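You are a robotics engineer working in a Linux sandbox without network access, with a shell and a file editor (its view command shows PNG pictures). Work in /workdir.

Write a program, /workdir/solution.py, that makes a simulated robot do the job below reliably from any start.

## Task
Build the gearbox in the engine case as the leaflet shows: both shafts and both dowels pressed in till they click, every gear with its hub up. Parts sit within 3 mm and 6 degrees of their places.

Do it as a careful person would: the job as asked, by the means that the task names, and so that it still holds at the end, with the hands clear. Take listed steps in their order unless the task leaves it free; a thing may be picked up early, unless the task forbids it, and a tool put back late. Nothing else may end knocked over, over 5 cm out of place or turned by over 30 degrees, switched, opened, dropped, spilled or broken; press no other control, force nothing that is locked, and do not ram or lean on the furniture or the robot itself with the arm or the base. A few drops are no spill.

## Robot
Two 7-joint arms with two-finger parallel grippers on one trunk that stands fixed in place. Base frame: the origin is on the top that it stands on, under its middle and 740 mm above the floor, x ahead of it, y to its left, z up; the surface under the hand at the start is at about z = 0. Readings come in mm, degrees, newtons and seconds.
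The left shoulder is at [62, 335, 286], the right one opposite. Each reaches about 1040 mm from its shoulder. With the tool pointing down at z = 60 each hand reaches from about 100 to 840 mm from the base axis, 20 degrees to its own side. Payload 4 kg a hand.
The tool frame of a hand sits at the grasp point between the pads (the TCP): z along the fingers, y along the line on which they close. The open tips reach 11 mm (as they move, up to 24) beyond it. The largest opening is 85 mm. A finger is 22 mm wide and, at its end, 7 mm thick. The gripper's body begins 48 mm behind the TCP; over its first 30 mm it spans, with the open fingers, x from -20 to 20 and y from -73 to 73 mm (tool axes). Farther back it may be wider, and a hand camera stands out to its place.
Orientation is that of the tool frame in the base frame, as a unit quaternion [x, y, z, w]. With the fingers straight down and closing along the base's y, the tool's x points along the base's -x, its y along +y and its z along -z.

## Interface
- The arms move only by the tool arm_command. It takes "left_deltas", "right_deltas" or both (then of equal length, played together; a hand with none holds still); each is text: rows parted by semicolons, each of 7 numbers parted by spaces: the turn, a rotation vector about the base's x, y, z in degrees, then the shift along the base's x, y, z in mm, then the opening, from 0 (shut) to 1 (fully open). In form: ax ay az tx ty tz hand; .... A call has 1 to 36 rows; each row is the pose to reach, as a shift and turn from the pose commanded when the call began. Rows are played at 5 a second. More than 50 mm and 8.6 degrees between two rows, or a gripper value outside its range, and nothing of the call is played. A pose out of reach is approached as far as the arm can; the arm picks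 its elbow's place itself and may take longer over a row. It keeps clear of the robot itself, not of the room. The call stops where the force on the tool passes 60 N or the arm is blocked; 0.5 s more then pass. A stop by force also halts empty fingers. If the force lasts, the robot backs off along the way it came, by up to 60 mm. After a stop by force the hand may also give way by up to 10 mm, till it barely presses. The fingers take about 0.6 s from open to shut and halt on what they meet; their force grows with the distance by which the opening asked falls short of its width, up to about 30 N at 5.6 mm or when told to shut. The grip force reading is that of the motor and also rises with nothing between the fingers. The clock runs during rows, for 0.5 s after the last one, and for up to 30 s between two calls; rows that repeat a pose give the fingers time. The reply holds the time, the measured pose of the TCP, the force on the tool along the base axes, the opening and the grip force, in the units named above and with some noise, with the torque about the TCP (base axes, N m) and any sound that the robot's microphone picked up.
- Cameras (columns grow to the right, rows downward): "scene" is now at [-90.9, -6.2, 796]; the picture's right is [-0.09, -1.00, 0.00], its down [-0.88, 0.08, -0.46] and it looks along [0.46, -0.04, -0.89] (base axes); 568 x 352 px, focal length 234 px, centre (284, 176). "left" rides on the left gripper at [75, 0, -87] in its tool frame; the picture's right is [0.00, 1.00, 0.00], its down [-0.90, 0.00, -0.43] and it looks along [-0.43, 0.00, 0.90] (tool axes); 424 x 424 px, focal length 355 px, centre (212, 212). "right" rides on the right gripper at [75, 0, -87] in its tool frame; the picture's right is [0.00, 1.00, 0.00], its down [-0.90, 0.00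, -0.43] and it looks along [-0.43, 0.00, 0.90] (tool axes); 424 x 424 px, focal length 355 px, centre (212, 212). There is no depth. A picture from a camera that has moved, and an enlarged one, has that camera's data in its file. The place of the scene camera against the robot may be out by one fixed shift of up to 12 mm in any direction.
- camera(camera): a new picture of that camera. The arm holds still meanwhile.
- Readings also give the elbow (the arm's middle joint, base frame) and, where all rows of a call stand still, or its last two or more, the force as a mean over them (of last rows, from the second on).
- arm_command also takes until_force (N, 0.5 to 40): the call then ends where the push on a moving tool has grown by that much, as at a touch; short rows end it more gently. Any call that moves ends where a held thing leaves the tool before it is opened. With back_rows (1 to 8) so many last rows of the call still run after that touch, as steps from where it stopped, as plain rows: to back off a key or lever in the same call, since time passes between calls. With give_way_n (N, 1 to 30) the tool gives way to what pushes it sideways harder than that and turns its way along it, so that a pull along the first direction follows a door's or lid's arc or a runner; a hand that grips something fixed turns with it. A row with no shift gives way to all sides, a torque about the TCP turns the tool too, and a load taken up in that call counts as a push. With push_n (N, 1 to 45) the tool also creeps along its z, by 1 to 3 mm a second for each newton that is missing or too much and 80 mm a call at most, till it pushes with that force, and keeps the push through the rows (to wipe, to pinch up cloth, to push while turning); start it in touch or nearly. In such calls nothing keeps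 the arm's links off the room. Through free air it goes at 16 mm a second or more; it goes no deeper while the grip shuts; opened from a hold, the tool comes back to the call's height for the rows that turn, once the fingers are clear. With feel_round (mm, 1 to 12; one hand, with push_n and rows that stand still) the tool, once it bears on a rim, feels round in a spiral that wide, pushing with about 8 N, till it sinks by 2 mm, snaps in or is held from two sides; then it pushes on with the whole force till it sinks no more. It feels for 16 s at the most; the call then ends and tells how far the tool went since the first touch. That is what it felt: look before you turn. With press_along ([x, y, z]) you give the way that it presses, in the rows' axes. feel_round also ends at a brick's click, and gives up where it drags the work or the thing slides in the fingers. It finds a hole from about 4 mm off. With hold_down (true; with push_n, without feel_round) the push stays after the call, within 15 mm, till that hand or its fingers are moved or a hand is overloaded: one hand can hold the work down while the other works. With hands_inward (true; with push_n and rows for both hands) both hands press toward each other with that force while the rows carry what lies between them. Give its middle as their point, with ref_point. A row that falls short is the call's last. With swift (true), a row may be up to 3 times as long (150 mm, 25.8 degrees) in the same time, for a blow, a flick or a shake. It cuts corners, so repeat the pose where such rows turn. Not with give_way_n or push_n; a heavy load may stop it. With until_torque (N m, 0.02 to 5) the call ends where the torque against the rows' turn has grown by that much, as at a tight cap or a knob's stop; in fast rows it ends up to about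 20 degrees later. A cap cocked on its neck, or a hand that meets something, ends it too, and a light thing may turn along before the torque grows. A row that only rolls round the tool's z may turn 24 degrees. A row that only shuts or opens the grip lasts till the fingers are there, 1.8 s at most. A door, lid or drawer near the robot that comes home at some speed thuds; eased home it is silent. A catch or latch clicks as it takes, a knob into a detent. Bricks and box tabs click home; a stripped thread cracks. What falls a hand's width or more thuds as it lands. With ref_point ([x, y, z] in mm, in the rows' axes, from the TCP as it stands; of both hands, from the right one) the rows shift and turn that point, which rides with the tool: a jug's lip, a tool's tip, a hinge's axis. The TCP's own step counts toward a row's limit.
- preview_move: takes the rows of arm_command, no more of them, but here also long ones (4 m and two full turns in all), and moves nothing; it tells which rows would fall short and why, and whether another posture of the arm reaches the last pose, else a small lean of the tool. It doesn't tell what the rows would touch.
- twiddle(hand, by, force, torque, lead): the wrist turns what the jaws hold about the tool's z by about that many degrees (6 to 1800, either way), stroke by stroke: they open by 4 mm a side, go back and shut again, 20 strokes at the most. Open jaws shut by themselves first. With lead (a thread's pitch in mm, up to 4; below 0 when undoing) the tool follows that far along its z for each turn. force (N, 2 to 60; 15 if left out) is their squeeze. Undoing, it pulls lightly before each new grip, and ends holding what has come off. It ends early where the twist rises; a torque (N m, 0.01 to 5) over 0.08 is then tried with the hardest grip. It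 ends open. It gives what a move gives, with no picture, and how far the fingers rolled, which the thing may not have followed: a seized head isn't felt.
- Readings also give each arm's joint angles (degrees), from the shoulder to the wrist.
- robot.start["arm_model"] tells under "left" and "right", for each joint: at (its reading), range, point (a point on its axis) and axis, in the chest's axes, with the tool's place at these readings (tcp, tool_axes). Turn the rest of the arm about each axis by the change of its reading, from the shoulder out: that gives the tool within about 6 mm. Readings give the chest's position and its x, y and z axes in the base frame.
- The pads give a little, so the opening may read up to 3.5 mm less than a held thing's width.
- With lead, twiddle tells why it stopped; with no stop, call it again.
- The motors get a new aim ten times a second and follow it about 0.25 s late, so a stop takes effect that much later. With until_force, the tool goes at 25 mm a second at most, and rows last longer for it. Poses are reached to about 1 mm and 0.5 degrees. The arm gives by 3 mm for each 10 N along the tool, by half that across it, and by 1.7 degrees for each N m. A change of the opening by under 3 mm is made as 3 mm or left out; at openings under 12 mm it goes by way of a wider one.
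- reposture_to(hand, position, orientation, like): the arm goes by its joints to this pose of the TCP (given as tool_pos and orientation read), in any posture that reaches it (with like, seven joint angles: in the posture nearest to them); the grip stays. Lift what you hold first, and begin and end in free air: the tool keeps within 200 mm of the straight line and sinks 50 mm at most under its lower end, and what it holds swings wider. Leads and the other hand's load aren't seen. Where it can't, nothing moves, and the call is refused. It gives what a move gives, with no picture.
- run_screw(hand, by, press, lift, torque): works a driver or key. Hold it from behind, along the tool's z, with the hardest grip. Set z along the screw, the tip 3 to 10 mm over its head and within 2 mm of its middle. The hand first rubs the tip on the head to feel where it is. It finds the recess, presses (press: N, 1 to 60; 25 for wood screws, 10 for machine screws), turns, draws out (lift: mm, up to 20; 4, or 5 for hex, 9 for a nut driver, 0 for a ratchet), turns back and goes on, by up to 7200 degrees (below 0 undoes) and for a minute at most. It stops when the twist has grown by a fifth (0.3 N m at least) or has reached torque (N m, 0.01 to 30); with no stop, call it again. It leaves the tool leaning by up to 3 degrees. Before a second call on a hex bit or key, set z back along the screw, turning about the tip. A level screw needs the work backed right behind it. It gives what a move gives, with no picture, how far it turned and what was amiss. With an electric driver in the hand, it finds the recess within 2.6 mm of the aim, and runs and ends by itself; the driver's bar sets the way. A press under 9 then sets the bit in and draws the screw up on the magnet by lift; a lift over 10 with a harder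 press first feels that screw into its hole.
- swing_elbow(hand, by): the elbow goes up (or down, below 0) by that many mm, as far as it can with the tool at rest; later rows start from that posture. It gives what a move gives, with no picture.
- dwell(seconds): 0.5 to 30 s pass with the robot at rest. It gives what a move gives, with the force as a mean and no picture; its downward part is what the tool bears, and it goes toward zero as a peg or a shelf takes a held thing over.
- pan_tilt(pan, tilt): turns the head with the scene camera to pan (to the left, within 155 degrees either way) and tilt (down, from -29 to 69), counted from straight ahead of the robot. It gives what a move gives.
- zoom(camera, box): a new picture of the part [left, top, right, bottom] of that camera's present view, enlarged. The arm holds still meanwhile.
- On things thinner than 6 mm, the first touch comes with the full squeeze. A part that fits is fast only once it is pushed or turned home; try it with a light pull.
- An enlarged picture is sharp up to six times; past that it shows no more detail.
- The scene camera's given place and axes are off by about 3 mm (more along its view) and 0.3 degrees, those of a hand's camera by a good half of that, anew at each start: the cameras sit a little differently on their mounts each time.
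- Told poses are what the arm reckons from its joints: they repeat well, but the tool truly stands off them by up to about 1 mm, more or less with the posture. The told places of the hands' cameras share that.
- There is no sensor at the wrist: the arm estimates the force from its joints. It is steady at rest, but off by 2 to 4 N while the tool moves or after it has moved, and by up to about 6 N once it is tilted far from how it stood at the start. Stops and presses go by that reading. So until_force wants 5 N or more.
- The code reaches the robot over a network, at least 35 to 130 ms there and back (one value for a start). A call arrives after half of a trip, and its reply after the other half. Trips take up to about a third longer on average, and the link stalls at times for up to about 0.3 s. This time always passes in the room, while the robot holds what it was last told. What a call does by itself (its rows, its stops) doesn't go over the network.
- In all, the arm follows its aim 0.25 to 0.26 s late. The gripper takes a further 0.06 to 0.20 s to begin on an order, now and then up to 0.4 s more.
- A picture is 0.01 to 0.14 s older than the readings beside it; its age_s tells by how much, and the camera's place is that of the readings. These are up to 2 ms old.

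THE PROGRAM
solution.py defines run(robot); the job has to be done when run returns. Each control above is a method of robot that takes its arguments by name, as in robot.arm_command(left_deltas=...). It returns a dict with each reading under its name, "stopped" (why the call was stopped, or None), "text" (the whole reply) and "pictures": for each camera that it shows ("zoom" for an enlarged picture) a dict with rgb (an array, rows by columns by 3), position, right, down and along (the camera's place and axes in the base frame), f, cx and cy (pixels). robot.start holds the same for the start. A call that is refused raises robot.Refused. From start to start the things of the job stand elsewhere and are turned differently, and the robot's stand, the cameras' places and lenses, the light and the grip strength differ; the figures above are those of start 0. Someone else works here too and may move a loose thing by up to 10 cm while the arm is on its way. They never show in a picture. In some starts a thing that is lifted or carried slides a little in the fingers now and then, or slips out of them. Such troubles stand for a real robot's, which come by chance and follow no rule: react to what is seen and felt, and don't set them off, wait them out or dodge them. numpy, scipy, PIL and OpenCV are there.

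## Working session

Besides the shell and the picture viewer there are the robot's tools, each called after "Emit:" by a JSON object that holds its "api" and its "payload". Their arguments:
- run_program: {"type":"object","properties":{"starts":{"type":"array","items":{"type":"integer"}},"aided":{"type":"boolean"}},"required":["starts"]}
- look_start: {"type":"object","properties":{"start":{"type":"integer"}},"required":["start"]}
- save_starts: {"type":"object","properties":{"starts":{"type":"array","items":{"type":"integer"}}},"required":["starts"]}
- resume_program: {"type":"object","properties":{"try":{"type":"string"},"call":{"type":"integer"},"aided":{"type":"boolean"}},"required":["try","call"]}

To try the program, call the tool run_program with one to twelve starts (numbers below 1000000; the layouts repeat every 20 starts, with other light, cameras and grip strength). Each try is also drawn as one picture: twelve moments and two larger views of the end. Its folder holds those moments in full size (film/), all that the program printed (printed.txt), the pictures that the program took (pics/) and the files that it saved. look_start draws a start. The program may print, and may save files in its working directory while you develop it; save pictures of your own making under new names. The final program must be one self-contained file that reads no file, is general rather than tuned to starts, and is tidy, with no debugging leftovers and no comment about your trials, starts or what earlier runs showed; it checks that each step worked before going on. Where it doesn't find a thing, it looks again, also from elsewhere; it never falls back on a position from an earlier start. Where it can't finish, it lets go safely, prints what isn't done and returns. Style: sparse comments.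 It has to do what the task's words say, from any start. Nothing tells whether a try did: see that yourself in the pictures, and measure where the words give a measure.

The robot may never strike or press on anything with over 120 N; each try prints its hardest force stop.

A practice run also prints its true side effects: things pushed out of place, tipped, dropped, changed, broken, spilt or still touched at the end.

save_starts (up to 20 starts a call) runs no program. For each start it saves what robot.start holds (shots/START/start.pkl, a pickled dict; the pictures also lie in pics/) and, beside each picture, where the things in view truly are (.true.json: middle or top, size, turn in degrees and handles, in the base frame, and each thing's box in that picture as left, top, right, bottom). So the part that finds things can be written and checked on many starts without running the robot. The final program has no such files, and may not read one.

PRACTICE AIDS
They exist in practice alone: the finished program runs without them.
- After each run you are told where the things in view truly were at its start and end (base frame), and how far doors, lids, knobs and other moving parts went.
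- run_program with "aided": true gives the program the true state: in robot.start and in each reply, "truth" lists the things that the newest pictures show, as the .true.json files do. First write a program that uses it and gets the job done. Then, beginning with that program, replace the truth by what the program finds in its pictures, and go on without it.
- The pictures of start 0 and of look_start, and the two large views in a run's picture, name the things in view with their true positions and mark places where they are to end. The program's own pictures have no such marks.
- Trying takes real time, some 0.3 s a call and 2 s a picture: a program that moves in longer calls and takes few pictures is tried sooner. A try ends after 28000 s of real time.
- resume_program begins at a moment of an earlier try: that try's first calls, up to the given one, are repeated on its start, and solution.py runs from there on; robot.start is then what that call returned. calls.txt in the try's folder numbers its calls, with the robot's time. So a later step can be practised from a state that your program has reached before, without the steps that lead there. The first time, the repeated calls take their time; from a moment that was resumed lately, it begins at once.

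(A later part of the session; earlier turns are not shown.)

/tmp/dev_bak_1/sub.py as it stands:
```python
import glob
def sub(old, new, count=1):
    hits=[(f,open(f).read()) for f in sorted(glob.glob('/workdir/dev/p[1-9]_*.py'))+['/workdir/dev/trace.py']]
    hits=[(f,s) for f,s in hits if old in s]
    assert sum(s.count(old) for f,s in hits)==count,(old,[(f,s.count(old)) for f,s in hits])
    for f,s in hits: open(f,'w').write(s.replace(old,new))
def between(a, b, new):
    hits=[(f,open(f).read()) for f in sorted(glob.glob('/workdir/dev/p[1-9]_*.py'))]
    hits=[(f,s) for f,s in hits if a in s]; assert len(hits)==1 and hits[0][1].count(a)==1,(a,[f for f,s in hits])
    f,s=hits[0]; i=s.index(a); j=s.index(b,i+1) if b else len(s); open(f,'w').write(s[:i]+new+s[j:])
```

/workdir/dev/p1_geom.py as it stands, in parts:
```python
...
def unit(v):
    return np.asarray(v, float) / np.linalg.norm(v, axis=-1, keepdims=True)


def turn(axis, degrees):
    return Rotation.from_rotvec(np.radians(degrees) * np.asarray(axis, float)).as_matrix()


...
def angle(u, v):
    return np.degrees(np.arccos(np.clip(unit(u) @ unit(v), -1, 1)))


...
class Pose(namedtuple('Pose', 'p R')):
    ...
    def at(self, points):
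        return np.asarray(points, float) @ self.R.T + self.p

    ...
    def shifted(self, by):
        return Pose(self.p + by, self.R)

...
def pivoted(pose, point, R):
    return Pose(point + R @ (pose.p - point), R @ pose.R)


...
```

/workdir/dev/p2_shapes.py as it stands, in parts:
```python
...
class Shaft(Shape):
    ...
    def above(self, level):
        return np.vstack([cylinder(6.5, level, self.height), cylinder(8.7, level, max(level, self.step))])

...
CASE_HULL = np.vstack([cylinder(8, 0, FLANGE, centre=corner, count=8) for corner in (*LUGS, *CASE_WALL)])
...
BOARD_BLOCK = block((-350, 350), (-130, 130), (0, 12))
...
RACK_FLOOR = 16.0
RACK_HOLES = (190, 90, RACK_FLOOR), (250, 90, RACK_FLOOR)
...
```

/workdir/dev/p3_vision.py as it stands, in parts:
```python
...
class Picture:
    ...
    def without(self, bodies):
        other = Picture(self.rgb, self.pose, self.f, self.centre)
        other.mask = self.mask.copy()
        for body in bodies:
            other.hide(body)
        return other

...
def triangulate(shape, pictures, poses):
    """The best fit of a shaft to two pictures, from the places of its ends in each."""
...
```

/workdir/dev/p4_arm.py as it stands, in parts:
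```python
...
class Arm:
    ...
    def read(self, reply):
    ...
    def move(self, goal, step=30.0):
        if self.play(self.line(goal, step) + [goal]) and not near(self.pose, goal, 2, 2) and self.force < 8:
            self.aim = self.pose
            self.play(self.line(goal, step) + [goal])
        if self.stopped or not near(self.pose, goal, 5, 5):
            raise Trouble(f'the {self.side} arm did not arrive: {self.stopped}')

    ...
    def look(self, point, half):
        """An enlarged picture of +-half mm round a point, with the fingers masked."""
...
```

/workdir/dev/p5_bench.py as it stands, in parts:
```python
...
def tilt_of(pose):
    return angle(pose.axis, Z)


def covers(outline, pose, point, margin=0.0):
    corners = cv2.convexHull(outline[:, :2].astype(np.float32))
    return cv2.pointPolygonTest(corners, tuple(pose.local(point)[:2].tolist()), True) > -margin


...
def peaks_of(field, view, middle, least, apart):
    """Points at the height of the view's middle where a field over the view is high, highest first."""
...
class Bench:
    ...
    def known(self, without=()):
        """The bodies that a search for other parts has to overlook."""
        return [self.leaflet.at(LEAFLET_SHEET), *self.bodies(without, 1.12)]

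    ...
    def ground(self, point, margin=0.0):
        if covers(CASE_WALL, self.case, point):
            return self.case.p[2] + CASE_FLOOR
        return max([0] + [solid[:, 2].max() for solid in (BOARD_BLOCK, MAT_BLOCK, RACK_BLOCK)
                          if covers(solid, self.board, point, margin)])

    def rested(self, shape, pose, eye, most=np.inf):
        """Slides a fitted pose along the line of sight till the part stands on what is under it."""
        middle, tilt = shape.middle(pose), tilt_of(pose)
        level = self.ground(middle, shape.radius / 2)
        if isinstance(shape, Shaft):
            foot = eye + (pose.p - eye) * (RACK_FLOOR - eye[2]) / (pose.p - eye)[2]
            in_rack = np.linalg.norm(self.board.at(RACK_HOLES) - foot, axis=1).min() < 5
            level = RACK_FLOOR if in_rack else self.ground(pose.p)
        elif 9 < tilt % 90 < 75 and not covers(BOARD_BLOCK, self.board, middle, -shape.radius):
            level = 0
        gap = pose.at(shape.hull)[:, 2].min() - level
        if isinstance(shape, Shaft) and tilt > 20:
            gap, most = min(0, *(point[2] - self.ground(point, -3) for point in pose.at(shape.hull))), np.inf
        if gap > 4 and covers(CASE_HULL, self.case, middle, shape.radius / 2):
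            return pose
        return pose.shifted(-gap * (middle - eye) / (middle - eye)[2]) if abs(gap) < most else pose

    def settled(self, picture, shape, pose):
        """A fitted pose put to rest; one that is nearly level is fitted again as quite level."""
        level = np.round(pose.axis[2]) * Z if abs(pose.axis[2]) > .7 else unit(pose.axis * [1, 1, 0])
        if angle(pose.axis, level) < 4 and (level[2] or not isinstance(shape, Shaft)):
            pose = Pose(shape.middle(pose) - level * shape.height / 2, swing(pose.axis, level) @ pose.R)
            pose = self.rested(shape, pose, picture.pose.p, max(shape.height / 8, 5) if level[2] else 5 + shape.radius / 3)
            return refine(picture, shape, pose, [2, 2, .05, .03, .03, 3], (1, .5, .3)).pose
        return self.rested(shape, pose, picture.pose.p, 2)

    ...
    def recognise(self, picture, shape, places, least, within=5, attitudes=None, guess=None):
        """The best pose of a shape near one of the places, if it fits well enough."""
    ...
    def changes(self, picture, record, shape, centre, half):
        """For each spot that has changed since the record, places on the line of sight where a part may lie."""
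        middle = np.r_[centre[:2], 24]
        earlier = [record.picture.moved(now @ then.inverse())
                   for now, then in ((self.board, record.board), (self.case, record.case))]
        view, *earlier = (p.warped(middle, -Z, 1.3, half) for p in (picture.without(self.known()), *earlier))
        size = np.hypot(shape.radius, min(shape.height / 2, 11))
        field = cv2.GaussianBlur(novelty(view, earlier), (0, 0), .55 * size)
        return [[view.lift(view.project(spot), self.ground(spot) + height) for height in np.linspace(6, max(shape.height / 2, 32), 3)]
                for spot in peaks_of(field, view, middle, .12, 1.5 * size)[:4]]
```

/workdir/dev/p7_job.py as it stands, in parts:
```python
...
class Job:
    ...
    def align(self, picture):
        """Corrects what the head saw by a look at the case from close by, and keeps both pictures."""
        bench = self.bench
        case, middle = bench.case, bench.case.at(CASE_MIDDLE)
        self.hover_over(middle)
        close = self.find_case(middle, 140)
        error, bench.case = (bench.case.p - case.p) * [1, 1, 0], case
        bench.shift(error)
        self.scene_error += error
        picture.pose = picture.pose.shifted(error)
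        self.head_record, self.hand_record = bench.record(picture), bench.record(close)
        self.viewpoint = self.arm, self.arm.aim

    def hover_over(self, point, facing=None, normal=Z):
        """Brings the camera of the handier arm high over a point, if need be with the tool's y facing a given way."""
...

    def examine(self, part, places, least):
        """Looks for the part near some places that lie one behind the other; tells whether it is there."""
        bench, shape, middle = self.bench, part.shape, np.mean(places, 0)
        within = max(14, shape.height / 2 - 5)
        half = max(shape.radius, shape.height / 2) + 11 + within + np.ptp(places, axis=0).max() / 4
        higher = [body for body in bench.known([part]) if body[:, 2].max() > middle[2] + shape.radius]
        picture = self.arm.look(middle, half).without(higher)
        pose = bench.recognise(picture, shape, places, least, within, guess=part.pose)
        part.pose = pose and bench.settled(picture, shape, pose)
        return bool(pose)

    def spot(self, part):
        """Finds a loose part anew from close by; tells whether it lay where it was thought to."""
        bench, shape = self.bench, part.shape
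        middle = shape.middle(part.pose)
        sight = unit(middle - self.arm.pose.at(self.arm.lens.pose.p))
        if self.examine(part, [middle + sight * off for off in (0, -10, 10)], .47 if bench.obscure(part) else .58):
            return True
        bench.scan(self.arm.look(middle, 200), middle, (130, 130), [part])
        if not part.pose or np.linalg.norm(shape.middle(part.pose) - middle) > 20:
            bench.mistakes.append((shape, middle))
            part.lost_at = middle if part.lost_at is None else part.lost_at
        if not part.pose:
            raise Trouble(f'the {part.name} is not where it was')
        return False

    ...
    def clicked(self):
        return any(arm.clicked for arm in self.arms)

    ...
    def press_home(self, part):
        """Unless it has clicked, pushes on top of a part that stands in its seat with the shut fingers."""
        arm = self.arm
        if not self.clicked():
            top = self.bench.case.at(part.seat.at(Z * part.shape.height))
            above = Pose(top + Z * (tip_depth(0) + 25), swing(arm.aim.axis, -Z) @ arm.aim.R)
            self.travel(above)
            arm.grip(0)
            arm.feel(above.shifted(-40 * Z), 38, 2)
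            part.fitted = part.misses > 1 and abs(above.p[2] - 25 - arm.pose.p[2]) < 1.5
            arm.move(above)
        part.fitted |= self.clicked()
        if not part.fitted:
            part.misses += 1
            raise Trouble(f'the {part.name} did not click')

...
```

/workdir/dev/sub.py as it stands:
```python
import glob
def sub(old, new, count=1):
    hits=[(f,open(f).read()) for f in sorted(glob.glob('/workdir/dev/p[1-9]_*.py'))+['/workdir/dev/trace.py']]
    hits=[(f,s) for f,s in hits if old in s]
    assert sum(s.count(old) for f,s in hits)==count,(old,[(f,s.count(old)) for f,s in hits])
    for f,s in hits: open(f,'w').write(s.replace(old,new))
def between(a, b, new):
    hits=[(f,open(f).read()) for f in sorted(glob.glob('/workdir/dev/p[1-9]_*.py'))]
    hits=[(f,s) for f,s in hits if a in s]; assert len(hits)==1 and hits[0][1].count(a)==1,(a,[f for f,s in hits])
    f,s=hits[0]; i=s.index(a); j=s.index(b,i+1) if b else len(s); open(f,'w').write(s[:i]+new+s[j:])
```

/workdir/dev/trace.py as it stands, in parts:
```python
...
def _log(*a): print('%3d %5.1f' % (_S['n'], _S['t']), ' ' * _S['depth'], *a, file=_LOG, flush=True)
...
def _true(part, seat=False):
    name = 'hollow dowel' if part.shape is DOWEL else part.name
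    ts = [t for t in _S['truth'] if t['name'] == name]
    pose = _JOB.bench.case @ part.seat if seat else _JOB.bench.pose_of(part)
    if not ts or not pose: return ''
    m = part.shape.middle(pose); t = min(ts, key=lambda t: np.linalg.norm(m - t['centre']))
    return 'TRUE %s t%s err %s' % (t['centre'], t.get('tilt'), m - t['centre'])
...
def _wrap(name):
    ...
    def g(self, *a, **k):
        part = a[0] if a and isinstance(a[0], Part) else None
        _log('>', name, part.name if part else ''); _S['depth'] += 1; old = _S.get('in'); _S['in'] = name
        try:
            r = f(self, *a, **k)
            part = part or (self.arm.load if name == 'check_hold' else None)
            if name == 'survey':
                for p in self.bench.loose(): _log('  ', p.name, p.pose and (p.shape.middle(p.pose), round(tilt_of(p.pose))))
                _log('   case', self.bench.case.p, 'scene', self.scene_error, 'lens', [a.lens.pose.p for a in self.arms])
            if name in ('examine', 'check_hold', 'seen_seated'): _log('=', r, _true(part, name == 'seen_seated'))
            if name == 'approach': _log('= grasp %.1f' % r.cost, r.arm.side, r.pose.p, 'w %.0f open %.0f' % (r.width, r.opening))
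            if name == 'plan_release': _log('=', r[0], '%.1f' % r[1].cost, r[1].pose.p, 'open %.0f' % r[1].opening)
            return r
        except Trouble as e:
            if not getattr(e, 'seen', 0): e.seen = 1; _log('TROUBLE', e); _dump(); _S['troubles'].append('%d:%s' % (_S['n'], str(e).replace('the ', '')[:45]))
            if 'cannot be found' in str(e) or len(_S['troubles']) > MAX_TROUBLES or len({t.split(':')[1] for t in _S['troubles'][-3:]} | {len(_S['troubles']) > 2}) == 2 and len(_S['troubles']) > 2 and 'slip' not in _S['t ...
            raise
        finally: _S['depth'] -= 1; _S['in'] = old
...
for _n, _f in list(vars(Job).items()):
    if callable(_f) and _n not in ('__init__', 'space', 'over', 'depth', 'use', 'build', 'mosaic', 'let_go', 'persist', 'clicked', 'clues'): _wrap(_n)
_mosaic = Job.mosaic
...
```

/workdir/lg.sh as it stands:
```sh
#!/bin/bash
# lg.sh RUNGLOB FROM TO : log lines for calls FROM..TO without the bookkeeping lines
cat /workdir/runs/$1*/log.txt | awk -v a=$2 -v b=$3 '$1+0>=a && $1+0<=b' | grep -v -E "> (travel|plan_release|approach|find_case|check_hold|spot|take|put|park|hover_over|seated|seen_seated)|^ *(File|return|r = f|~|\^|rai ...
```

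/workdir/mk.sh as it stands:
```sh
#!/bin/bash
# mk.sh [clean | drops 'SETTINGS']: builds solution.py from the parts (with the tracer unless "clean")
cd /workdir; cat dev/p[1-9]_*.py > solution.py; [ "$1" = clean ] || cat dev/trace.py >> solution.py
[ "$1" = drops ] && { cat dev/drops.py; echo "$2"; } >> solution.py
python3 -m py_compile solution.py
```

View /tmp/m.png

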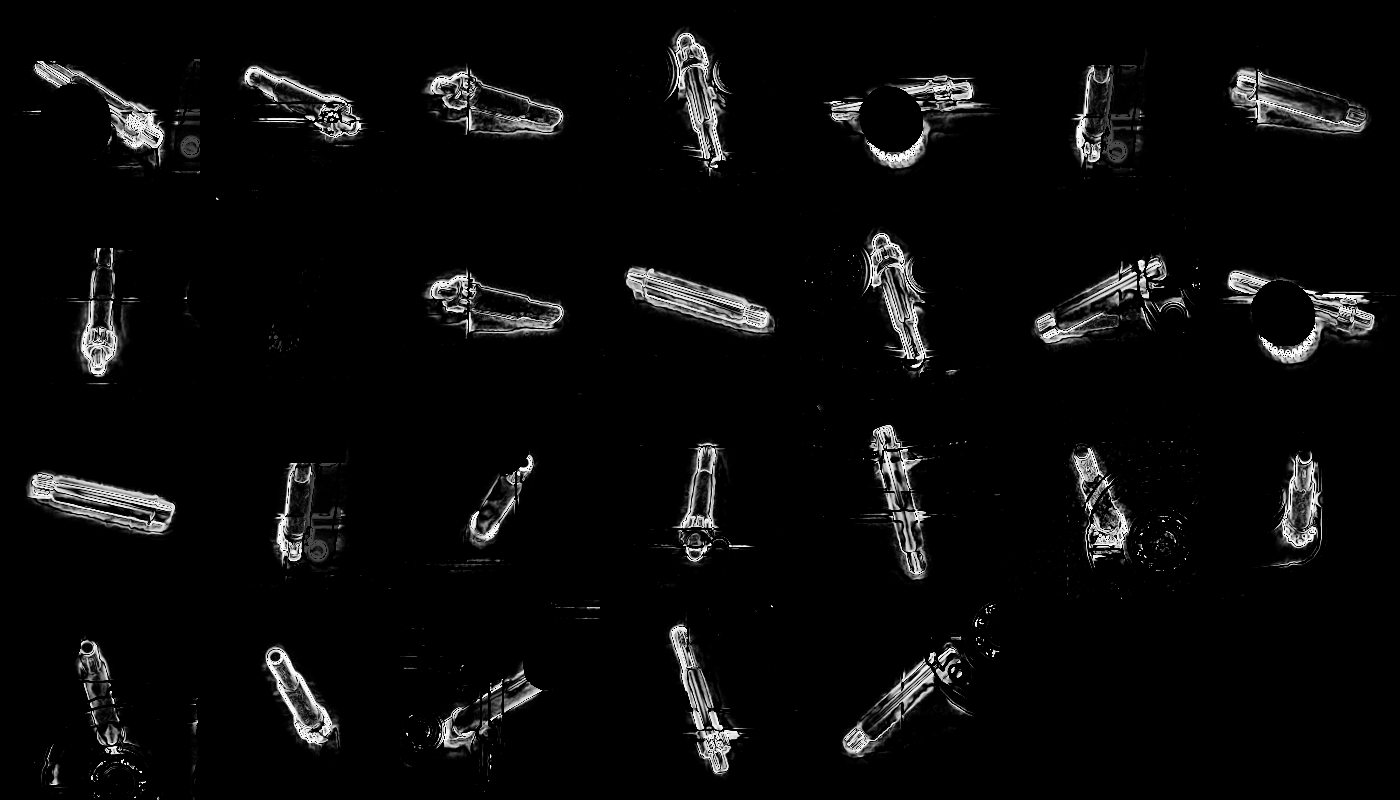

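```bash
cd /workdir; ./lg.sh 022_start19 0 999 200 | grep -B14 -A12 "did not click" | head -50; ./lg.sh 024_start48 0 999 200 | grep -B14 -A14 "did not click" | head -50
```

```text
283 495.9 = None TRUE [241.0, 46.0, 84.0] t0 err [0.7 0.2 0.4]
283 495.9 = fit 0.0 [241.1 46.1 68.2] open 22
283 495.9 > press_in first dowel
284 497.8 . arm r [240.8 45.8 80.2] az60 t0.2 F [-1.4 0. -1.2] w 9.6 
285 500.8 . arm r {'uf': 8} [240.9 46.8 69.3] az60 t0.3 F [-0.4 -0.3 0.5] w 9.6 ['row 10 : FORCE']
286 503.0 . arm r {'uf': 30} [241.3 47.7 65.6] az60 t0.0 F [-1.3 -2.7 13.5] w 9.6 
287 503.9 . arm r [241.1 47.4 64.4] az60 t0.0 F [ 0.2 1.7 -3.4] w 9.6 ['heard: snap']
288 505.1 . arm r [241.3 46.4 66. ] az60 t0.0 F [-1.1 -0.5 1.1] w 22.1 
289 506.6 . arm r [241.1 46.1 122.6] az60 t0.0 F [-0.6 -1.4 -0.3] w 22.1 
289 506.6 > press_home first dowel
290 507.6 . arm r [241.1 45.7 101.2] az60 t0.0 F [ 0.1 -0.8 -1. ] w 21.4 
291 508.8 . arm r [241.2 46.2 101.5] az60 t0.0 F [-0.4 0.2 -0.8] w 0.0 
292 513.5 . arm r {'uf': 38} [241.6 46.3 75.1] az60 t0.1 F [-3.7 -7. 25.7] w 0.0 
293 514.7 . arm r [241. 45.9 101.5] az60 t0.0 F [-2.5 -0.3 -0.6] w 0.0 
293 514.7 TROUBLE the first dowel did not click
293 514.7 > recover first dowel
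294 516.0 . arm r [241. 46. 101.5] az60 t0.0 F [-2.6 -0.2 -0.8] w 9.9 
295 516.0 ~ polish 0.67 [240.9 46.3 38.9] moved [-0.2 0.1 -2.1] tilt 4.6
295 516.0 = True TRUE [241.0, 47.0, 41.0] t0 err [ 0.1 -0.8 0.1]
295 516.0 > press_home first dowel
296 517.2 . arm r [241. 46. 101.5] az60 t0.0 F [-2.4 -0.4 -0.8] w 9.9 
297 518.5 . arm r [241. 46. 101.4] az60 t0.0 F [-2.4 -0.4 -0.8] w 0.0 
298 523.1 . arm r {'uf': 38} [241.1 46.7 75.2] az60 t0.1 F [-3.5 -7.9 25.5] w 0.0 
299 524.4 . arm r [241.4 46.3 101.4] az60 t0.1 F [-2.2 0.1 -1.3] w 0.0 
299 524.4 TROUBLE the first dowel did not click
299 524.4 > recover first dowel
300 525.6 . arm r [241.4 46.3 101.3] az60 t0.0 F [-2.3 0.1 -1.3] w 9.9 
301 525.6 ~ polish 0.65 [241.1 46.4 38.3] moved [-0.1 0.2 -2.8] tilt 4.6
301 525.6 = True TRUE [241.0, 47.0, 41.0] t0 err [ 0.1 -0.8 0.1]
301 525.6 > press_home first dowel
302 526.9 . arm r [241.4 46.3 101.3] az60 t0.0 F [-2.2 0.2 -1.3] w 9.9 
303 528.1 . arm r [241.4 46.4 101.3] az60 t0.0 F [-2.3 0.2 -1.3] w 0.0 
304 532.8 . arm r {'uf': 38} [241. 46. 75.] az60 t0.1 F [-4. -4.6 27.8] w 0.0 
305 534.0 . arm r [241.3 46. 101.5] az60 t0.1 F [-1.8 1.9 -0.7] w 0.0 
305 534.0 TROUBLE the first dowel did not click
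305 534.0 Traceback (most recent call last):
<run_path>.Trouble: the first dowel did not click


 try: _run(_Robot(robot))
 job.build()
 if len(_S['troubles']) > MAX_TROUBLES or len({t.split(':')[1] for t in _S['troubles'][-3:]} | {len(_S['troubles']) > 2}) == 2 and len(_S['troubles']) > 2 and 'slip' not in _S['troubles'][-1]: raise S
SystemError: too many troubles

 53 97.5 = None TRUE [266.0, 42.0, 98.0] t26 err [ 8. -2.7 24.5]
 53 97.5 = fit 0.0 [274.7 38.5 88.5] open 29
 53 97.5 > press_in black main shaft
 54 99.2 . arm r [275. 38.8 106.8] az-15 t0.4 F [0.7 0.2 3.6] w 16.6 
 55 102.3 . arm r {'uf': 8} [275.1 38.4 87. ] az-15 t0.2 F [-0.1 2. 0.4] w 16.6 
 56 104.1 . arm r {'uf': 30} [276.4 38.3 79.8] az-15 t0.2 F [3.4 0.7 2.2] w 16.6 
 57 104.8 . arm r [276.1 38.3 79.9] az-15 t0.2 F [4.1 0.7 0.4] w 16.6 
 58 106.4 . arm r [276. 38.3 80.1] az-15 t0.3 F [ 0.3 1.3 -0.2] w 29.2 
 59 108.4 . arm r [274.6 38.4 190.9] az-15 t0.2 F [-0.2 0.2 0.3] w 29.2 
 59 108.4 > press_home black main shaft
 60 109.4 . arm r [274.6 38.8 180.1] az-15 t0.2 F [ 0. 0.1 -0.4] w 29.2 
 61 110.8 . arm r [274.6 38.7 180. ] az-15 t0.2 F [ 0. 0. -0.2] w 0.0 
 62 115.6 . arm r {'uf': 38} [275. 38.7 139.3] az-15 t0.2 F [0.7 1.3 0.5] w 0.0 
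 63 116.7 . arm r [274.6 38.5 180. ] az-15 t0.2 F [ 0.2 1.2 -0.4] w 0.0 
 63 116.7 TROUBLE the black main shaft did not click
 63 116.7 > recover black main shaft
 64 117.9 . arm r [274.6 38.5 179.9] az-15 t0.2 F [ 0.2 1.4 -0.5] w 10.0 
 65 117.9 ~ polish 0.34 [277.3 38.4 82.1] moved [ 2.6 -0.1 6.8] tilt 2.8
 65 117.9 = False TRUE [264.0, 44.0, 45.0] t72 err [10.8 -5.6 30.3]
 66 122.1 . rep r [280.3 38.7 196.4] az50 t0.0 F [ 0.5 0.5 -1.4] w 10.0 
 67 126.2 . rep r [285.6 38.9 213.1] az115 t0.1 F [0.2 1.3 0.5] w 10.0 
 68 130.2 . rep r [290. 38.4 230.1] az180 t0.2 F [ 0.2 0.9 -0.7] w 10.0 
 69 131.2 . arm r [289.9 38.4 230. ] az180 t0.2 F [ 0.2 0.9 -0.9] w 10.0 
 70 131.2 ~ refine 0.75 [274.2 39.1 26.8] moved [-0.6 0.7 -0.6] tilt 0.0
 71 131.2 ~ polish 0.12 [275.2 39.6 70.5] moved [ 1. 0.5 -4.3] tilt 2.2
 71 131.2 = False TRUE [264.0, 44.0, 45.0] t72 err [10.2 -4.9 29.8]
 71 131.2 > survey 
 72 135.4 . rep r [ 337.1 -168.5 226.5] az90 t0.3 F [ 0.5 0.7 -1. ] w 10.0 
 73 139.3 . rep r [ 260.1 -319.8 199.5] az0 t0.3 F [0.5 0.3 0.4] w 10.0 
```

```bash
cd /workdir; python3 - <<'E'
exec(open('dev/sub.py').read())
between("    def examine(self, part, places, least):", "    def spot(self, part):", '''    def glance(self, part, places, least):
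        """A picture of some places that lie one behind the other, and the part's pose if it shows there."""
        bench, shape, middle = self.bench, part.shape, np.mean(places, 0)
        within = max(14, shape.height / 3)
        half = max(shape.radius, shape.height / 2) + 11 + within + np.ptp(places, axis=0).max() / 4
        higher = [body for body in bench.known([part]) if body[:, 2].max() > middle[2] + shape.radius]
        picture = self.arm.look(middle, half).without(higher)
        return picture, bench.recognise(picture, shape, places, least, within, guess=part.pose)

    def examine(self, part, places, least):
        """Looks for the part near some places; tells whether it is there."""
        picture, part.pose = self.glance(part, places, least)
        if part.pose and isinstance(part.shape, Shaft) and not self.bench.in_rack(part.pose, picture.pose.p):
            self.cross_check(part, picture)
        elif part.pose:
            part.pose = self.bench.settled(picture, part.shape, part.pose)
        return bool(part.pose)

    def cross_check(self, part, first):
        """One picture leaves a stray shaft's height, slope and direction in doubt; a second from aside settles them."""
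        arm, shape, middle = self.arm, part.shape, part.shape.middle(part.pose)
        sight = unit(middle - first.pose.p)
        about = unit(part.pose.axis - sight * (sight @ part.pose.axis))
        space = self.space()
        aside = next(filter(space.straight, (pivoted(arm.aim, middle, turn(about, a)) for a in (18, -18, 11, -11))), None)
        if aside:
            arm.move(aside)
            second, other = self.glance(part, [middle], .4)
            fit = triangulate(shape, [first, second], [part.pose, other or part.pose])
            part.pose = fit.pose if fit.score > .55 and self.bench.above_ground(shape, fit.pose) else None

''')
between("    def rested(self, shape, pose, eye, most=np.inf):", "    def settled(self", '''    def above_ground(self, shape, pose):
        return all(point[2] > self.ground(point, -3) - 5 for point in pose.at(shape.hull))

    def in_rack(self, pose, eye):
        foot = eye + (pose.p - eye) * (RACK_FLOOR - eye[2]) / (pose.p - eye)[2]
        return tilt_of(pose) < 20 and np.linalg.norm(self.board.at(RACK_HOLES) - foot, axis=1).min() < 5

    def rested(self, shape, pose, eye, most=np.inf):
        """Slides a fitted pose along the line of sight till the part stands on what is under it."""
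        middle = shape.middle(pose)
        level = self.ground(middle, shape.radius / 2)
        if isinstance(shape, Shaft):
            level = RACK_FLOOR if self.in_rack(pose, eye) else self.ground(pose.p)
        elif 9 < tilt_of(pose) % 90 < 75 and not covers(BOARD_BLOCK, self.board, middle, -shape.radius):
            level = 0
        gap = pose.at(shape.hull)[:, 2].min() - level
        if gap > 4 and covers(CASE_HULL, self.case, middle, shape.radius / 2):
            return pose
        return pose.shifted(-gap * (middle - eye) / (middle - eye)[2]) if abs(gap) < most else pose

''')
sub("if angle(pose.axis, level) < 4 and (level[2] or not isinstance(shape, Shaft)):","if angle(pose.axis, level) < 4:")
sub("size = np.hypot(shape.radius, min(shape.height / 2, 11))","size = np.hypot(shape.radius, shape.height / 2)")
sub("for spot in peaks_of(field, view, middle, .12, 1.5 * size)[:4]]","for spot in peaks_of(field, view, middle, min(.12, 3.5 / size), 1.5 * size)[:4]]")
sub('''                self.hover_over(middle)
            except Trouble:''','''                self.hover_over(middle, None, X if isinstance(part.shape, Shaft) else Z)
            except Trouble:''')
sub('''            part.fitted = part.misses > 1 and abs(above.p[2] - 25 - arm.pose.p[2]) < 1.5
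''','')
sub("part.fitted |= self.clicked()","part.fitted = self.clicked()")
sub("if name in ('examine', 'check_hold', 'seen_seated'): _log('=', r, _true(part, name == 'seen_seated'))","if name in ('examine', 'check_hold', 'seen_seated'): _log('=', r, _true(part, name == 'seen_seated'), part.pose and 't%.0f' % tilt_of(part.pose))")
sub("'persist', 'clicked', 'clues')","'persist', 'clicked', 'clues', 'glance')")
E
./mk.sh drops "$(cat /tmp/shaft.txt)"
```

```text
(no output)
```

Emit:
{"api": "run_program", "payload": {"starts": [71,76,77,78,79,80,81,82], "aided": true}}

```text
start 71: the program ran to its end; ended at 402 s after 203 calls; force stops 0; side effects: none; picture: runs/030_start71/film.png
truly, at the start (base frame, mm): largest silver gear middle [153.0, 183.0, 16.0], turned -11.0 degrees; small black gear middle [429.0, -122.0, 20.0], turned 14.0 degrees; large silver gear middle [418.0, 202.0, 20.0], turned -14.0 degrees; middle black gear middle [153.0, -327.0, 14.0], turned -57.0 degrees; small silver gear middle [295.0, 157.0, 20.0], turned -172.0 degrees; large black gear middle [148.0, 12.0, 14.0], turned -152.0 degrees; smallest silver gear middle [192.0, 294.0, 20.0], turned -18.0 degrees; bronze bush middle [439.0, -320.0, 12.0], turned -21.0 degrees; black main shaft middle [390.0, -230.0, 71.0], turned -90.0 degrees; silver countershaft middle [390.0, -290.0, 71.0], turned -90.0 degrees; hollow dowel middle [382.0, -190.0, 17.0], turned -30.0 degrees; gearbox leaflet middle [575.0, -40.0, 133.0], turned -90.0 degrees; gearbox parts board middle [300.0, -40.0, 15.0], turned -90.0 degrees; left engine case middle [271.0, -40.0, 27.0], turned -90.0 degrees; orange shop t-shirt middle [357.0, 533.0, 44.0], its own corners (two of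 the hem, then the upper outer ends) [[349.0, 627.0, 3.0], [376.0, 523.0, 2.0], [229.0, 614.0, 12.0], [417.0, 602.0, 1.0]], the middle of its top edge [326.0, 423.0, 5.0], 12% lying open
truly, at the end (base frame, mm): largest silver gear middle [153.0, 183.0, 16.0], turned -11.0 degrees; small black gear middle [429.0, -122.0, 20.0], turned 14.0 degrees; large silver gear middle [418.0, 202.0, 20.0], turned -14.0 degrees; middle black gear middle [152.0, -327.0, 14.0], turned -57.0 degrees; small silver gear middle [295.0, 157.0, 20.0], turned -172.0 degrees; large black gear middle [147.0, 12.0, 14.0], turned -152.0 degrees; smallest silver gear middle [192.0, 294.0, 20.0], turned -18.0 degrees; black main shaft middle [275.0, -62.0, 75.0], turned -2.0 degrees; silver countershaft middle [275.0, -103.0, 75.0], turned -130.0 degrees; orange shop t-shirt middle [357.0, 533.0, 44.0], its own corners (two of the hem, then the upper outer ends) [[349.0, 627.0, 3.0], [376.0, 523.0, 2.0], [229.0, 614.0, 12.0], [417.0, 602.0, 1.0]], the middle of its top edge [326.0, 423.0, 5.0], 12% lying open
Not fitted: largest silver gear, large silver gear, small black gear, small silver gear, middle black gear, smallest silver gear, large black gear, bronze bush, first dowel, second dowel
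fitted 2, 203 calls, sim 402 s, real 439 s ['39:drop black main sha', '39:dropped', '101:drop silver counter', '101:dropped', '129:silver countershaft has been moved', '145:silver countershaft is not where it was']

start 76: the program ran to its end; ended at 358 s after 164 calls; force stops 0; side effects: none; picture: runs/030_start76/film.png
truly, at the start (base frame, mm): largest silver gear middle [213.0, 366.0, 18.0], turned -88.0 degrees; small black gear middle [454.0, -16.0, 20.0], turned 43.0 degrees; large silver gear middle [422.0, 423.0, 16.0], turned 99.0 degrees; middle black gear middle [244.0, -270.0, 20.0], turned 43.0 degrees; small silver gear middle [444.0, 275.0, 20.0], turned 70.0 degrees; large black gear middle [190.0, 36.0, 8.0], turned -127.0 degrees; smallest silver gear middle [188.0, 186.0, 8.0], turned -170.0 degrees; bronze bush middle [401.0, -267.0, 18.0], turned -117.0 degrees; black main shaft middle [440.0, -130.0, 71.0], turned -90.0 degrees; silver countershaft middle [440.0, -190.0, 71.0], turned -90.0 degrees; hollow dowel middle [431.0, 169.0, 17.0], turned 168.0 degrees; hollow dowel middle [477.0, -167.0, 17.0], turned -112.0 degrees; gearbox leaflet middle [615.0, 54.0, 133.0], turned -90.0 degrees; left engine case middle [321.0, 60.0, 27.0], turned -90.0 degrees; gearbox parts board middle [350.0, 60.0, 15.0], turned -90.0 degrees; orange shop t-shirt middle [408.0, 633.0, 44.0], its own corners (two of the hem, then the upper outer ends) [[400.0, 727.0, 3.0], [426.0, 623.0, 2.0], [279.0, 714.0, 12.0], [467.0, 702.0, 1.0]], the middle of its top edge [376.0, 523.0, 5.0], 12% lying open
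truly, at the end (base frame, mm): largest silver gear middle [213.0, 366.0, 18.0], turned -88.0 degrees; small black gear middle [454.0, -16.0, 20.0], turned 43.0 degrees; large silver gear middle [422.0, 424.0, 16.0], turned 99.0 degrees; middle black gear middle [244.0, -270.0, 20.0], turned 43.0 degrees; small silver gear middle [444.0, 275.0, 20.0], turned 70.0 degrees; large black gear middle [190.0, 36.0, 8.0], turned -127.0 degrees; smallest silver gear middle [188.0, 186.0, 8.0], turned -170.0 degrees; black main shaft middle [325.0, 38.0, 75.0], turned 46.0 degrees; silver countershaft middle [325.0, -3.0, 75.0], turned -98.0 degrees; hollow dowel middle [431.0, 169.0, 17.0], turned 168.0 degrees; orange shop t-shirt middle [408.0, 633.0, 44.0], its own corners (two of the hem, then the upper outer ends) [[400.0, 727.0, 3.0], [426.0, 623.0, 2.0], [279.0, 714.0, 12.0], [467.0, 702.0, 1.0]], the middle of its top edge [376.0, 523.0, 5.0], 12% lying open
Not fitted: largest silver gear, large silver gear, small black gear, small silver gear, middle black gear, smallest silver gear, large black gear, bronze bush, first dowel, second dowel
fitted 2, 164 calls, sim 358 s, real 423 s ['36:drop black main sha', '36:dropped', '100:drop silver counter', '100:dropped']

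start 77: the program ran to its end; ended at 221 s after 104 calls; force stops 0; side effects: none; picture: runs/030_start77/film.png
truly, at the start (base frame, mm): largest silver gear middle [196.0, 332.0, 15.0], turned -67.0 degrees; small black gear middle [387.0, -125.0, 20.0], turned -11.0 degrees; large silver gear middle [449.0, 409.0, 20.0], turned 75.0 degrees; middle black gear middle [245.0, -266.0, 20.0], turned -80.0 degrees; small silver gear middle [447.0, 172.0, 20.0], turned -84.0 degrees; large black gear middle [202.0, -105.0, 14.0], turned 71.0 degrees; smallest silver gear middle [242.0, 217.0, 20.0], turned 98.0 degrees; bronze bush middle [360.0, -254.0, 18.0], turned 88.0 degrees; black main shaft middle [440.0, -130.0, 71.0], turned -90.0 degrees; silver countershaft middle [440.0, -190.0, 71.0], turned -90.0 degrees; hollow dowel middle [392.0, -166.0, 17.0], turned -10.0 degrees; hollow dowel middle [468.0, -52.0, 17.0], turned 104.0 degrees; gearbox leaflet middle [609.0, 140.0, 133.0], turned -92.0 degrees; left engine case middle [321.0, 60.0, 27.0], turned -90.0 degrees; gearbox parts board middle [350.0, 60.0, 15.0], turned -90.0 degrees; orange shop t-shirt middle [408.0, 633.0, 44.0], its own corners (two of the hem, then the upper outer ends) [[400.0, 727.0, 3.0], [426.0, 623.0, 2.0], [279.0, 714.0, 12.0], [467.0, 702.0, 1.0]], the middle of its top edge [376.0, 523.0, 5.0], 12% lying open
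truly, at the end (base frame, mm): largest silver gear middle [196.0, 332.0, 15.0], turned -67.0 degrees; small black gear middle [387.0, -125.0, 20.0], turned -11.0 degrees; large silver gear middle [449.0, 409.0, 20.0], turned 75.0 degrees; middle black gear middle [245.0, -266.0, 20.0], turned -80.0 degrees; small silver gear middle [447.0, 172.0, 20.0], turned -84.0 degrees; large black gear middle [202.0, -105.0, 14.0], turned 71.0 degrees; smallest silver gear middle [242.0, 217.0, 20.0], turned 98.0 degrees; bronze bush middle [360.0, -254.0, 18.0], turned 88.0 degrees; black main shaft middle [276.0, 38.0, 29.0], turned -2.0 degrees; silver countershaft middle [440.0, -190.0, 71.0], turned -90.0 degrees; hollow dowel middle [392.0, -166.0, 17.0], turned -10.0 degrees; hollow dowel middle [468.0, -52.0, 17.0], turned 104.0 degrees; left engine case middle [321.0, 60.0, 27.0], turned -90.0 degrees; gearbox parts board middle [350.0, 60.0, 15.0], turned -90.0 degrees; gearbox leaflet middle [609.0, 140.0, 133.0], turned -92.0 degrees; orange shop t-shirt middle [408.0, 633.0, 44.0], its own corners (two of the hem, then the upper outer ends) [[400.0, 727.0, 3.0], [426.0, 623.0, 2.0], [279.0, 714.0, 12.0], [467.0, 702.0, 1.0]], the middle of its top edge [376.0, 523.0, 5.0], 12% lying open
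SystemError: too many troubles
fitted 0, 104 calls, sim 221 s, real 319 s ['41:drop black main sha', '41:dropped', '69:no way to take black main shaft', '86:no way to take black main shaft', '104:no way to take black main shaft']

start 78: the program ran to its end; ended at 321 s after 147 calls; force stops 0; side effects: none; picture: runs/030_start78/film.png
truly, at the start (base frame, mm): largest silver gear middle [133.0, 94.0, 8.0], turned 89.0 degrees; small black gear middle [336.0, -205.0, 20.0], turned -117.0 degrees; large silver gear middle [294.0, 284.0, 20.0], turned 123.0 degrees; middle black gear middle [213.0, -361.0, 20.0], turned -105.0 degrees; small silver gear middle [389.0, 42.0, 20.0], turned -95.0 degrees; large black gear middle [146.0, -215.0, 8.0], turned -166.0 degrees; smallest silver gear middle [226.0, 195.0, 20.0], turned -138.0 degrees; bronze bush middle [354.0, -417.0, 6.0], turned 80.0 degrees; black main shaft middle [390.0, -230.0, 71.0], turned -90.0 degrees; silver countershaft middle [390.0, -290.0, 71.0], turned -90.0 degrees; hollow dowel middle [438.0, 58.0, 5.0], turned -164.0 degrees; hollow dowel middle [454.0, 161.0, 5.0], turned 63.0 degrees; gearbox leaflet middle [575.0, -40.0, 133.0], turned -90.0 degrees; left engine case middle [271.0, -40.0, 27.0], turned -90.0 degrees; gearbox parts board middle [300.0, -40.0, 15.0], turned -90.0 degrees
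truly, at the end (base frame, mm): largest silver gear middle [133.0, 94.0, 8.0], turned 89.0 degrees; small black gear middle [336.0, -205.0, 20.0], turned -117.0 degrees; large silver gear middle [294.0, 284.0, 20.0], turned 123.0 degrees; middle black gear middle [213.0, -361.0, 20.0], turned -105.0 degrees; small silver gear middle [389.0, 42.0, 20.0], turned -95.0 degrees; large black gear middle [146.0, -215.0, 8.0], turned -166.0 degrees; smallest silver gear middle [226.0, 195.0, 20.0], turned -138.0 degrees; bronze bush middle [354.0, -417.0, 6.0], turned 80.0 degrees; black main shaft middle [275.0, -62.0, 75.0], turned 129.0 degrees; silver countershaft middle [275.0, -103.0, 75.0], turned 124.0 degrees; hollow dowel middle [438.0, 58.0, 5.0], turned -164.0 degrees; hollow dowel middle [454.0, 161.0, 5.0], turned 63.0 degrees; orange shop t-shirt middle [357.0, 533.0, 44.0], its own corners (two of the hem, then the upper outer ends) [[349.0, 627.0, 3.0], [376.0, 523.0, 2.0], [229.0, 614.0, 12.0], [417.0, 602.0, 1.0]], the middle of its top edge [326.0, 423.0, 5.0], 12% lying open
Not fitted: largest silver gear, large silver gear, small black gear, small silver gear, middle black gear, smallest silver gear, large black gear, bronze bush, first dowel, second dowel
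fitted 2, 147 calls, sim 321 s, real 305 s ['37:drop black main sha', '37:dropped', '98:drop silver counter', '98:dropped']

start 79: the program ran to its end; ended at 202 s after 96 calls; force stops 0; side effects: none; picture: runs/030_start79/film.png
truly, at the start (base frame, mm): largest silver gear middle [208.0, 175.0, 20.0], turned -15.0 degrees; small black gear middle [446.0, -137.0, 8.0], turned 51.0 degrees; large silver gear middle [253.0, 274.0, 20.0], turned 116.0 degrees; middle black gear middle [191.0, -313.0, 20.0], turned -18.0 degrees; small silver gear middle [354.0, 164.0, 20.0], turned 73.0 degrees; large black gear middle [134.0, -133.0, 8.0], turned 170.0 degrees; smallest silver gear middle [142.0, 252.0, 8.0], turned 105.0 degrees; bronze bush middle [418.0, -365.0, 18.0], turned 115.0 degrees; black main shaft middle [390.0, -230.0, 71.0], turned -90.0 degrees; silver countershaft middle [390.0, -290.0, 71.0], turned -90.0 degrees; hollow dowel middle [407.0, -164.0, 17.0], turned 49.0 degrees; hollow dowel middle [444.0, 122.0, 5.0], turned -107.0 degrees; left engine case middle [271.0, -40.0, 27.0], turned -90.0 degrees; gearbox leaflet middle [575.0, -40.0, 133.0], turned -90.0 degrees; gearbox parts board middle [300.0, -40.0, 15.0], turned -90.0 degrees
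truly, at the end (base frame, mm): largest silver gear middle [208.0, 175.0, 20.0], turned -15.0 degrees; small black gear middle [446.0, -137.0, 8.0], turned 51.0 degrees; large silver gear middle [253.0, 274.0, 20.0], turned 116.0 degrees; middle black gear middle [191.0, -313.0, 20.0], turned -18.0 degrees; small silver gear middle [354.0, 164.0, 20.0], turned 73.0 degrees; large black gear middle [134.0, -133.0, 8.0], turned 170.0 degrees; smallest silver gear middle [142.0, 252.0, 8.0], turned 105.0 degrees; black main shaft middle [205.0, 137.0, 21.0], turned -49.0 degrees; silver countershaft middle [390.0, -290.0, 71.0], turned -90.0 degrees; hollow dowel middle [444.0, 122.0, 5.0], turned -107.0 degrees; left engine case middle [271.0, -40.0, 27.0], turned -90.0 degrees; gearbox parts board middle [300.0, -40.0, 15.0], turned -90.0 degrees; orange shop t-shirt middle [357.0, 533.0, 44.0], its own corners (two of the hem, then the upper outer ends) [[349.0, 627.0, 3.0], [376.0, 523.0, 2.0], [229.0, 614.0, 12.0], [417.0, 602.0, 1.0]], the middle of its top edge [326.0, 423.0, 5.0], 12% lying open; gearbox leaflet middle [575.0, -40.0, 133.0], turned -90.0 degrees
SystemError: too many troubles
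fitted 0, 96 calls, sim 202 s, real 294 s ['38:drop black main sha', '38:dropped', '60:no way to take black main shaft', '78:no way to take black main shaft', '96:no way to take black main shaft']

start 80: the program ran to its end; ended at 300 s after 136 calls; force stops 0; side effects: none; picture: runs/030_start80/film.png
truly, at the start (base frame, mm): largest silver gear middle [201.0, 300.0, 15.0], turned 144.0 degrees; small black gear middle [457.0, -138.0, 20.0], turned -168.0 degrees; large silver gear middle [341.0, 234.0, 20.0], turned -17.0 degrees; middle black gear middle [275.0, -330.0, 20.0], turned -90.0 degrees; small silver gear middle [441.0, 57.0, 20.0], turned 95.0 degrees; large black gear middle [200.0, -289.0, 14.0], turned -86.0 degrees; smallest silver gear middle [233.0, 156.0, 20.0], turned 115.0 degrees; bronze bush middle [297.0, -424.0, 6.0], turned 160.0 degrees; black main shaft middle [440.0, -230.0, 71.0], turned -90.0 degrees; silver countershaft middle [440.0, -290.0, 71.0], turned -90.0 degrees; hollow dowel middle [499.0, 59.0, 5.0], turned 135.0 degrees; hollow dowel middle [420.0, -115.0, 17.0], turned -4.0 degrees; gearbox leaflet middle [625.0, -40.0, 133.0], turned -90.0 degrees; gearbox parts board middle [350.0, -40.0, 15.0], turned -90.0 degrees; left engine case middle [321.0, -40.0, 27.0], turned -90.0 degrees
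truly, at the end (base frame, mm): largest silver gear middle [201.0, 300.0, 15.0], turned 144.0 degrees; small black gear middle [457.0, -138.0, 20.0], turned -168.0 degrees; large silver gear middle [412.0, 178.0, 20.0], turned -15.0 degrees; middle black gear middle [275.0, -330.0, 20.0], turned -90.0 degrees; small silver gear middle [441.0, 57.0, 20.0], turned 95.0 degrees; large black gear middle [200.0, -289.0, 14.0], turned -86.0 degrees; smallest silver gear middle [233.0, 156.0, 20.0], turned 115.0 degrees; bronze bush middle [297.0, -424.0, 6.0], turned 160.0 degrees; black main shaft middle [325.0, -62.0, 75.0], turned -133.0 degrees; silver countershaft middle [325.0, -103.0, 75.0], turned 121.0 degrees; hollow dowel middle [499.0, 59.0, 5.0], turned 135.0 degrees; hollow dowel middle [420.0, -115.0, 17.0], turned -4.0 degrees; orange shop t-shirt middle [407.0, 533.0, 44.0], its own corners (two of the hem, then the upper outer ends) [[399.0, 627.0, 3.0], [426.0, 523.0, 2.0], [279.0, 614.0, 12.0], [467.0, 602.0, 1.0]], the middle of its top edge [376.0, 423.0, 5.0], 12% lying open
Not fitted: largest silver gear, large silver gear, small black gear, small silver gear, middle black gear, smallest silver gear, large black gear, bronze bush, first dowel, second dowel
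fitted 2, 136 calls, sim 300 s, real 388 s ['37:drop black main sha', '37:dropped', '91:drop silver counter', '91:dropped']

start 81: the program ran to its end; ended at 438 s after 210 calls; force stops 0; side effects: none; picture: runs/030_start81/film.png
truly, at the start (base frame, mm): largest silver gear middle [223.0, 175.0, 20.0], turned -74.0 degrees; small black gear middle [384.0, -223.0, 20.0], turned -66.0 degrees; large silver gear middle [427.0, 305.0, 20.0], turned 36.0 degrees; middle black gear middle [185.0, -326.0, 8.0], turned -21.0 degrees; small silver gear middle [475.0, 84.0, 20.0], turned -78.0 degrees; large black gear middle [180.0, -84.0, 8.0], turned 13.0 degrees; smallest silver gear middle [269.0, 288.0, 20.0], turned -101.0 degrees; black main shaft middle [440.0, -230.0, 71.0], turned -90.0 degrees; silver countershaft middle [440.0, -290.0, 71.0], turned -90.0 degrees; hollow dowel middle [461.0, -137.0, 17.0], turned 101.0 degrees; hollow dowel middle [424.0, -31.0, 18.0], turned -73.0 degrees; left engine case middle [321.0, -40.0, 27.0], turned -90.0 degrees; gearbox parts board middle [350.0, -40.0, 15.0], turned -90.0 degrees; gearbox leaflet middle [618.0, -31.0, 133.0], turned -90.0 degrees
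truly, at the end (base frame, mm): largest silver gear middle [223.0, 175.0, 20.0], turned -73.0 degrees; small black gear middle [384.0, -223.0, 20.0], turned -66.0 degrees; large silver gear middle [427.0, 305.0, 20.0], turned 36.0 degrees; middle black gear middle [185.0, -326.0, 8.0], turned -21.0 degrees; small silver gear middle [475.0, 84.0, 20.0], turned -78.0 degrees; large black gear middle [180.0, -84.0, 8.0], turned 13.0 degrees; smallest silver gear middle [269.0, 288.0, 20.0], turned -101.0 degrees; bronze bush middle [245.0, -422.0, 6.0], turned -161.0 degrees; black main shaft middle [325.0, -62.0, 75.0], turned -130.0 degrees; silver countershaft middle [325.0, -103.0, 75.0], turned -139.0 degrees; hollow dowel middle [461.0, -137.0, 17.0], turned 101.0 degrees; hollow dowel middle [424.0, -31.0, 18.0], turned -73.0 degrees; orange shop t-shirt middle [408.0, 533.0, 44.0], its own corners (two of the hem, then the upper outer ends) [[400.0, 627.0, 3.0], [426.0, 523.0, 2.0], [279.0, 614.0, 12.0], [467.0, 602.0, 1.0]], the middle of its top edge [376.0, 423.0, 5.0], 12% lying open
Not fitted: largest silver gear, large silver gear, small black gear, small silver gear, middle black gear, smallest silver gear, large black gear, bronze bush, first dowel, second dowel
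fitted 2, 210 calls, sim 438 s, real 464 s ['36:black main shaft slipped out', '86:drop silver counter', '86:dropped', '189:right arm did not arrive: stopped in row 6 (r']

start 82: the program ran to its end; ended at 323 s after 154 calls; force stops 0; side effects: none; picture: runs/030_start82/film.png
truly, at the start (base frame, mm): largest silver gear middle [237.0, 308.0, 20.0], turned 127.0 degrees; small black gear middle [475.0, 150.0, 20.0], turned 147.0 degrees; large silver gear middle [296.0, 426.0, 15.0], turned -55.0 degrees; middle black gear middle [196.0, -278.0, 8.0], turned -45.0 degrees; small silver gear middle [457.0, 35.0, 20.0], turned 3.0 degrees; large black gear middle [180.0, -62.0, 8.0], turned -147.0 degrees; smallest silver gear middle [197.0, 181.0, 8.0], turned 133.0 degrees; bronze bush middle [476.0, -248.0, 18.0], turned -88.0 degrees; black main shaft middle [440.0, -130.0, 71.0], turned -90.0 degrees; silver countershaft middle [440.0, -190.0, 71.0], turned -90.0 degrees; gearbox leaflet middle [616.0, 7.0, 133.0], turned -91.0 degrees; gearbox parts board middle [350.0, 60.0, 15.0], turned -90.0 degrees; orange shop t-shirt middle [407.0, 633.0, 44.0], its own corners (two of the hem, then the upper outer ends) [[399.0, 727.0, 3.0], [426.0, 623.0, 2.0], [279.0, 714.0, 12.0], [467.0, 702.0, 1.0]], the middle of its top edge [375.0, 523.0, 5.0], 12% lying open; left engine case middle [321.0, 60.0, 27.0], turned -90.0 degrees
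truly, at the end (base frame, mm): largest silver gear middle [237.0, 308.0, 20.0], turned 127.0 degrees; small black gear middle [475.0, 150.0, 20.0], turned 147.0 degrees; large silver gear middle [296.0, 426.0, 15.0], turned -55.0 degrees; middle black gear middle [196.0, -278.0, 8.0], turned -45.0 degrees; small silver gear middle [461.0, 38.0, 20.0], turned 3.0 degrees; large black gear middle [180.0, -62.0, 8.0], turned -147.0 degrees; smallest silver gear middle [197.0, 181.0, 8.0], turned 133.0 degrees; bronze bush middle [476.0, -248.0, 18.0], turned -88.0 degrees; black main shaft middle [325.0, 38.0, 75.0], turned 154.0 degrees; silver countershaft middle [432.0, 27.0, 22.0], turned 37.0 degrees; left engine case middle [321.0, 60.0, 27.0], turned -90.0 degrees; gearbox parts board middle [350.0, 60.0, 15.0], turned -90.0 degrees; gearbox leaflet middle [616.0, 7.0, 133.0], turned -91.0 degrees; orange shop t-shirt middle [407.0, 633.0, 44.0], its own corners (two of the hem, then the upper outer ends) [[399.0, 727.0, 3.0], [426.0, 623.0, 2.0], [279.0, 714.0, 12.0], [467.0, 702.0, 1.0]], the middle of its top edge [375.0, 523.0, 5.0], 12% lying open
SystemError: too many troubles
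fitted 1, 154 calls, sim 323 s, real 423 s ['39:drop black main sha', '39:dropped', '92:drop silver counter', '92:dropped', '118:no way to take silver countershaft', '136:no way to take silver countershaft', '154:no way to take silver countershaft']
```

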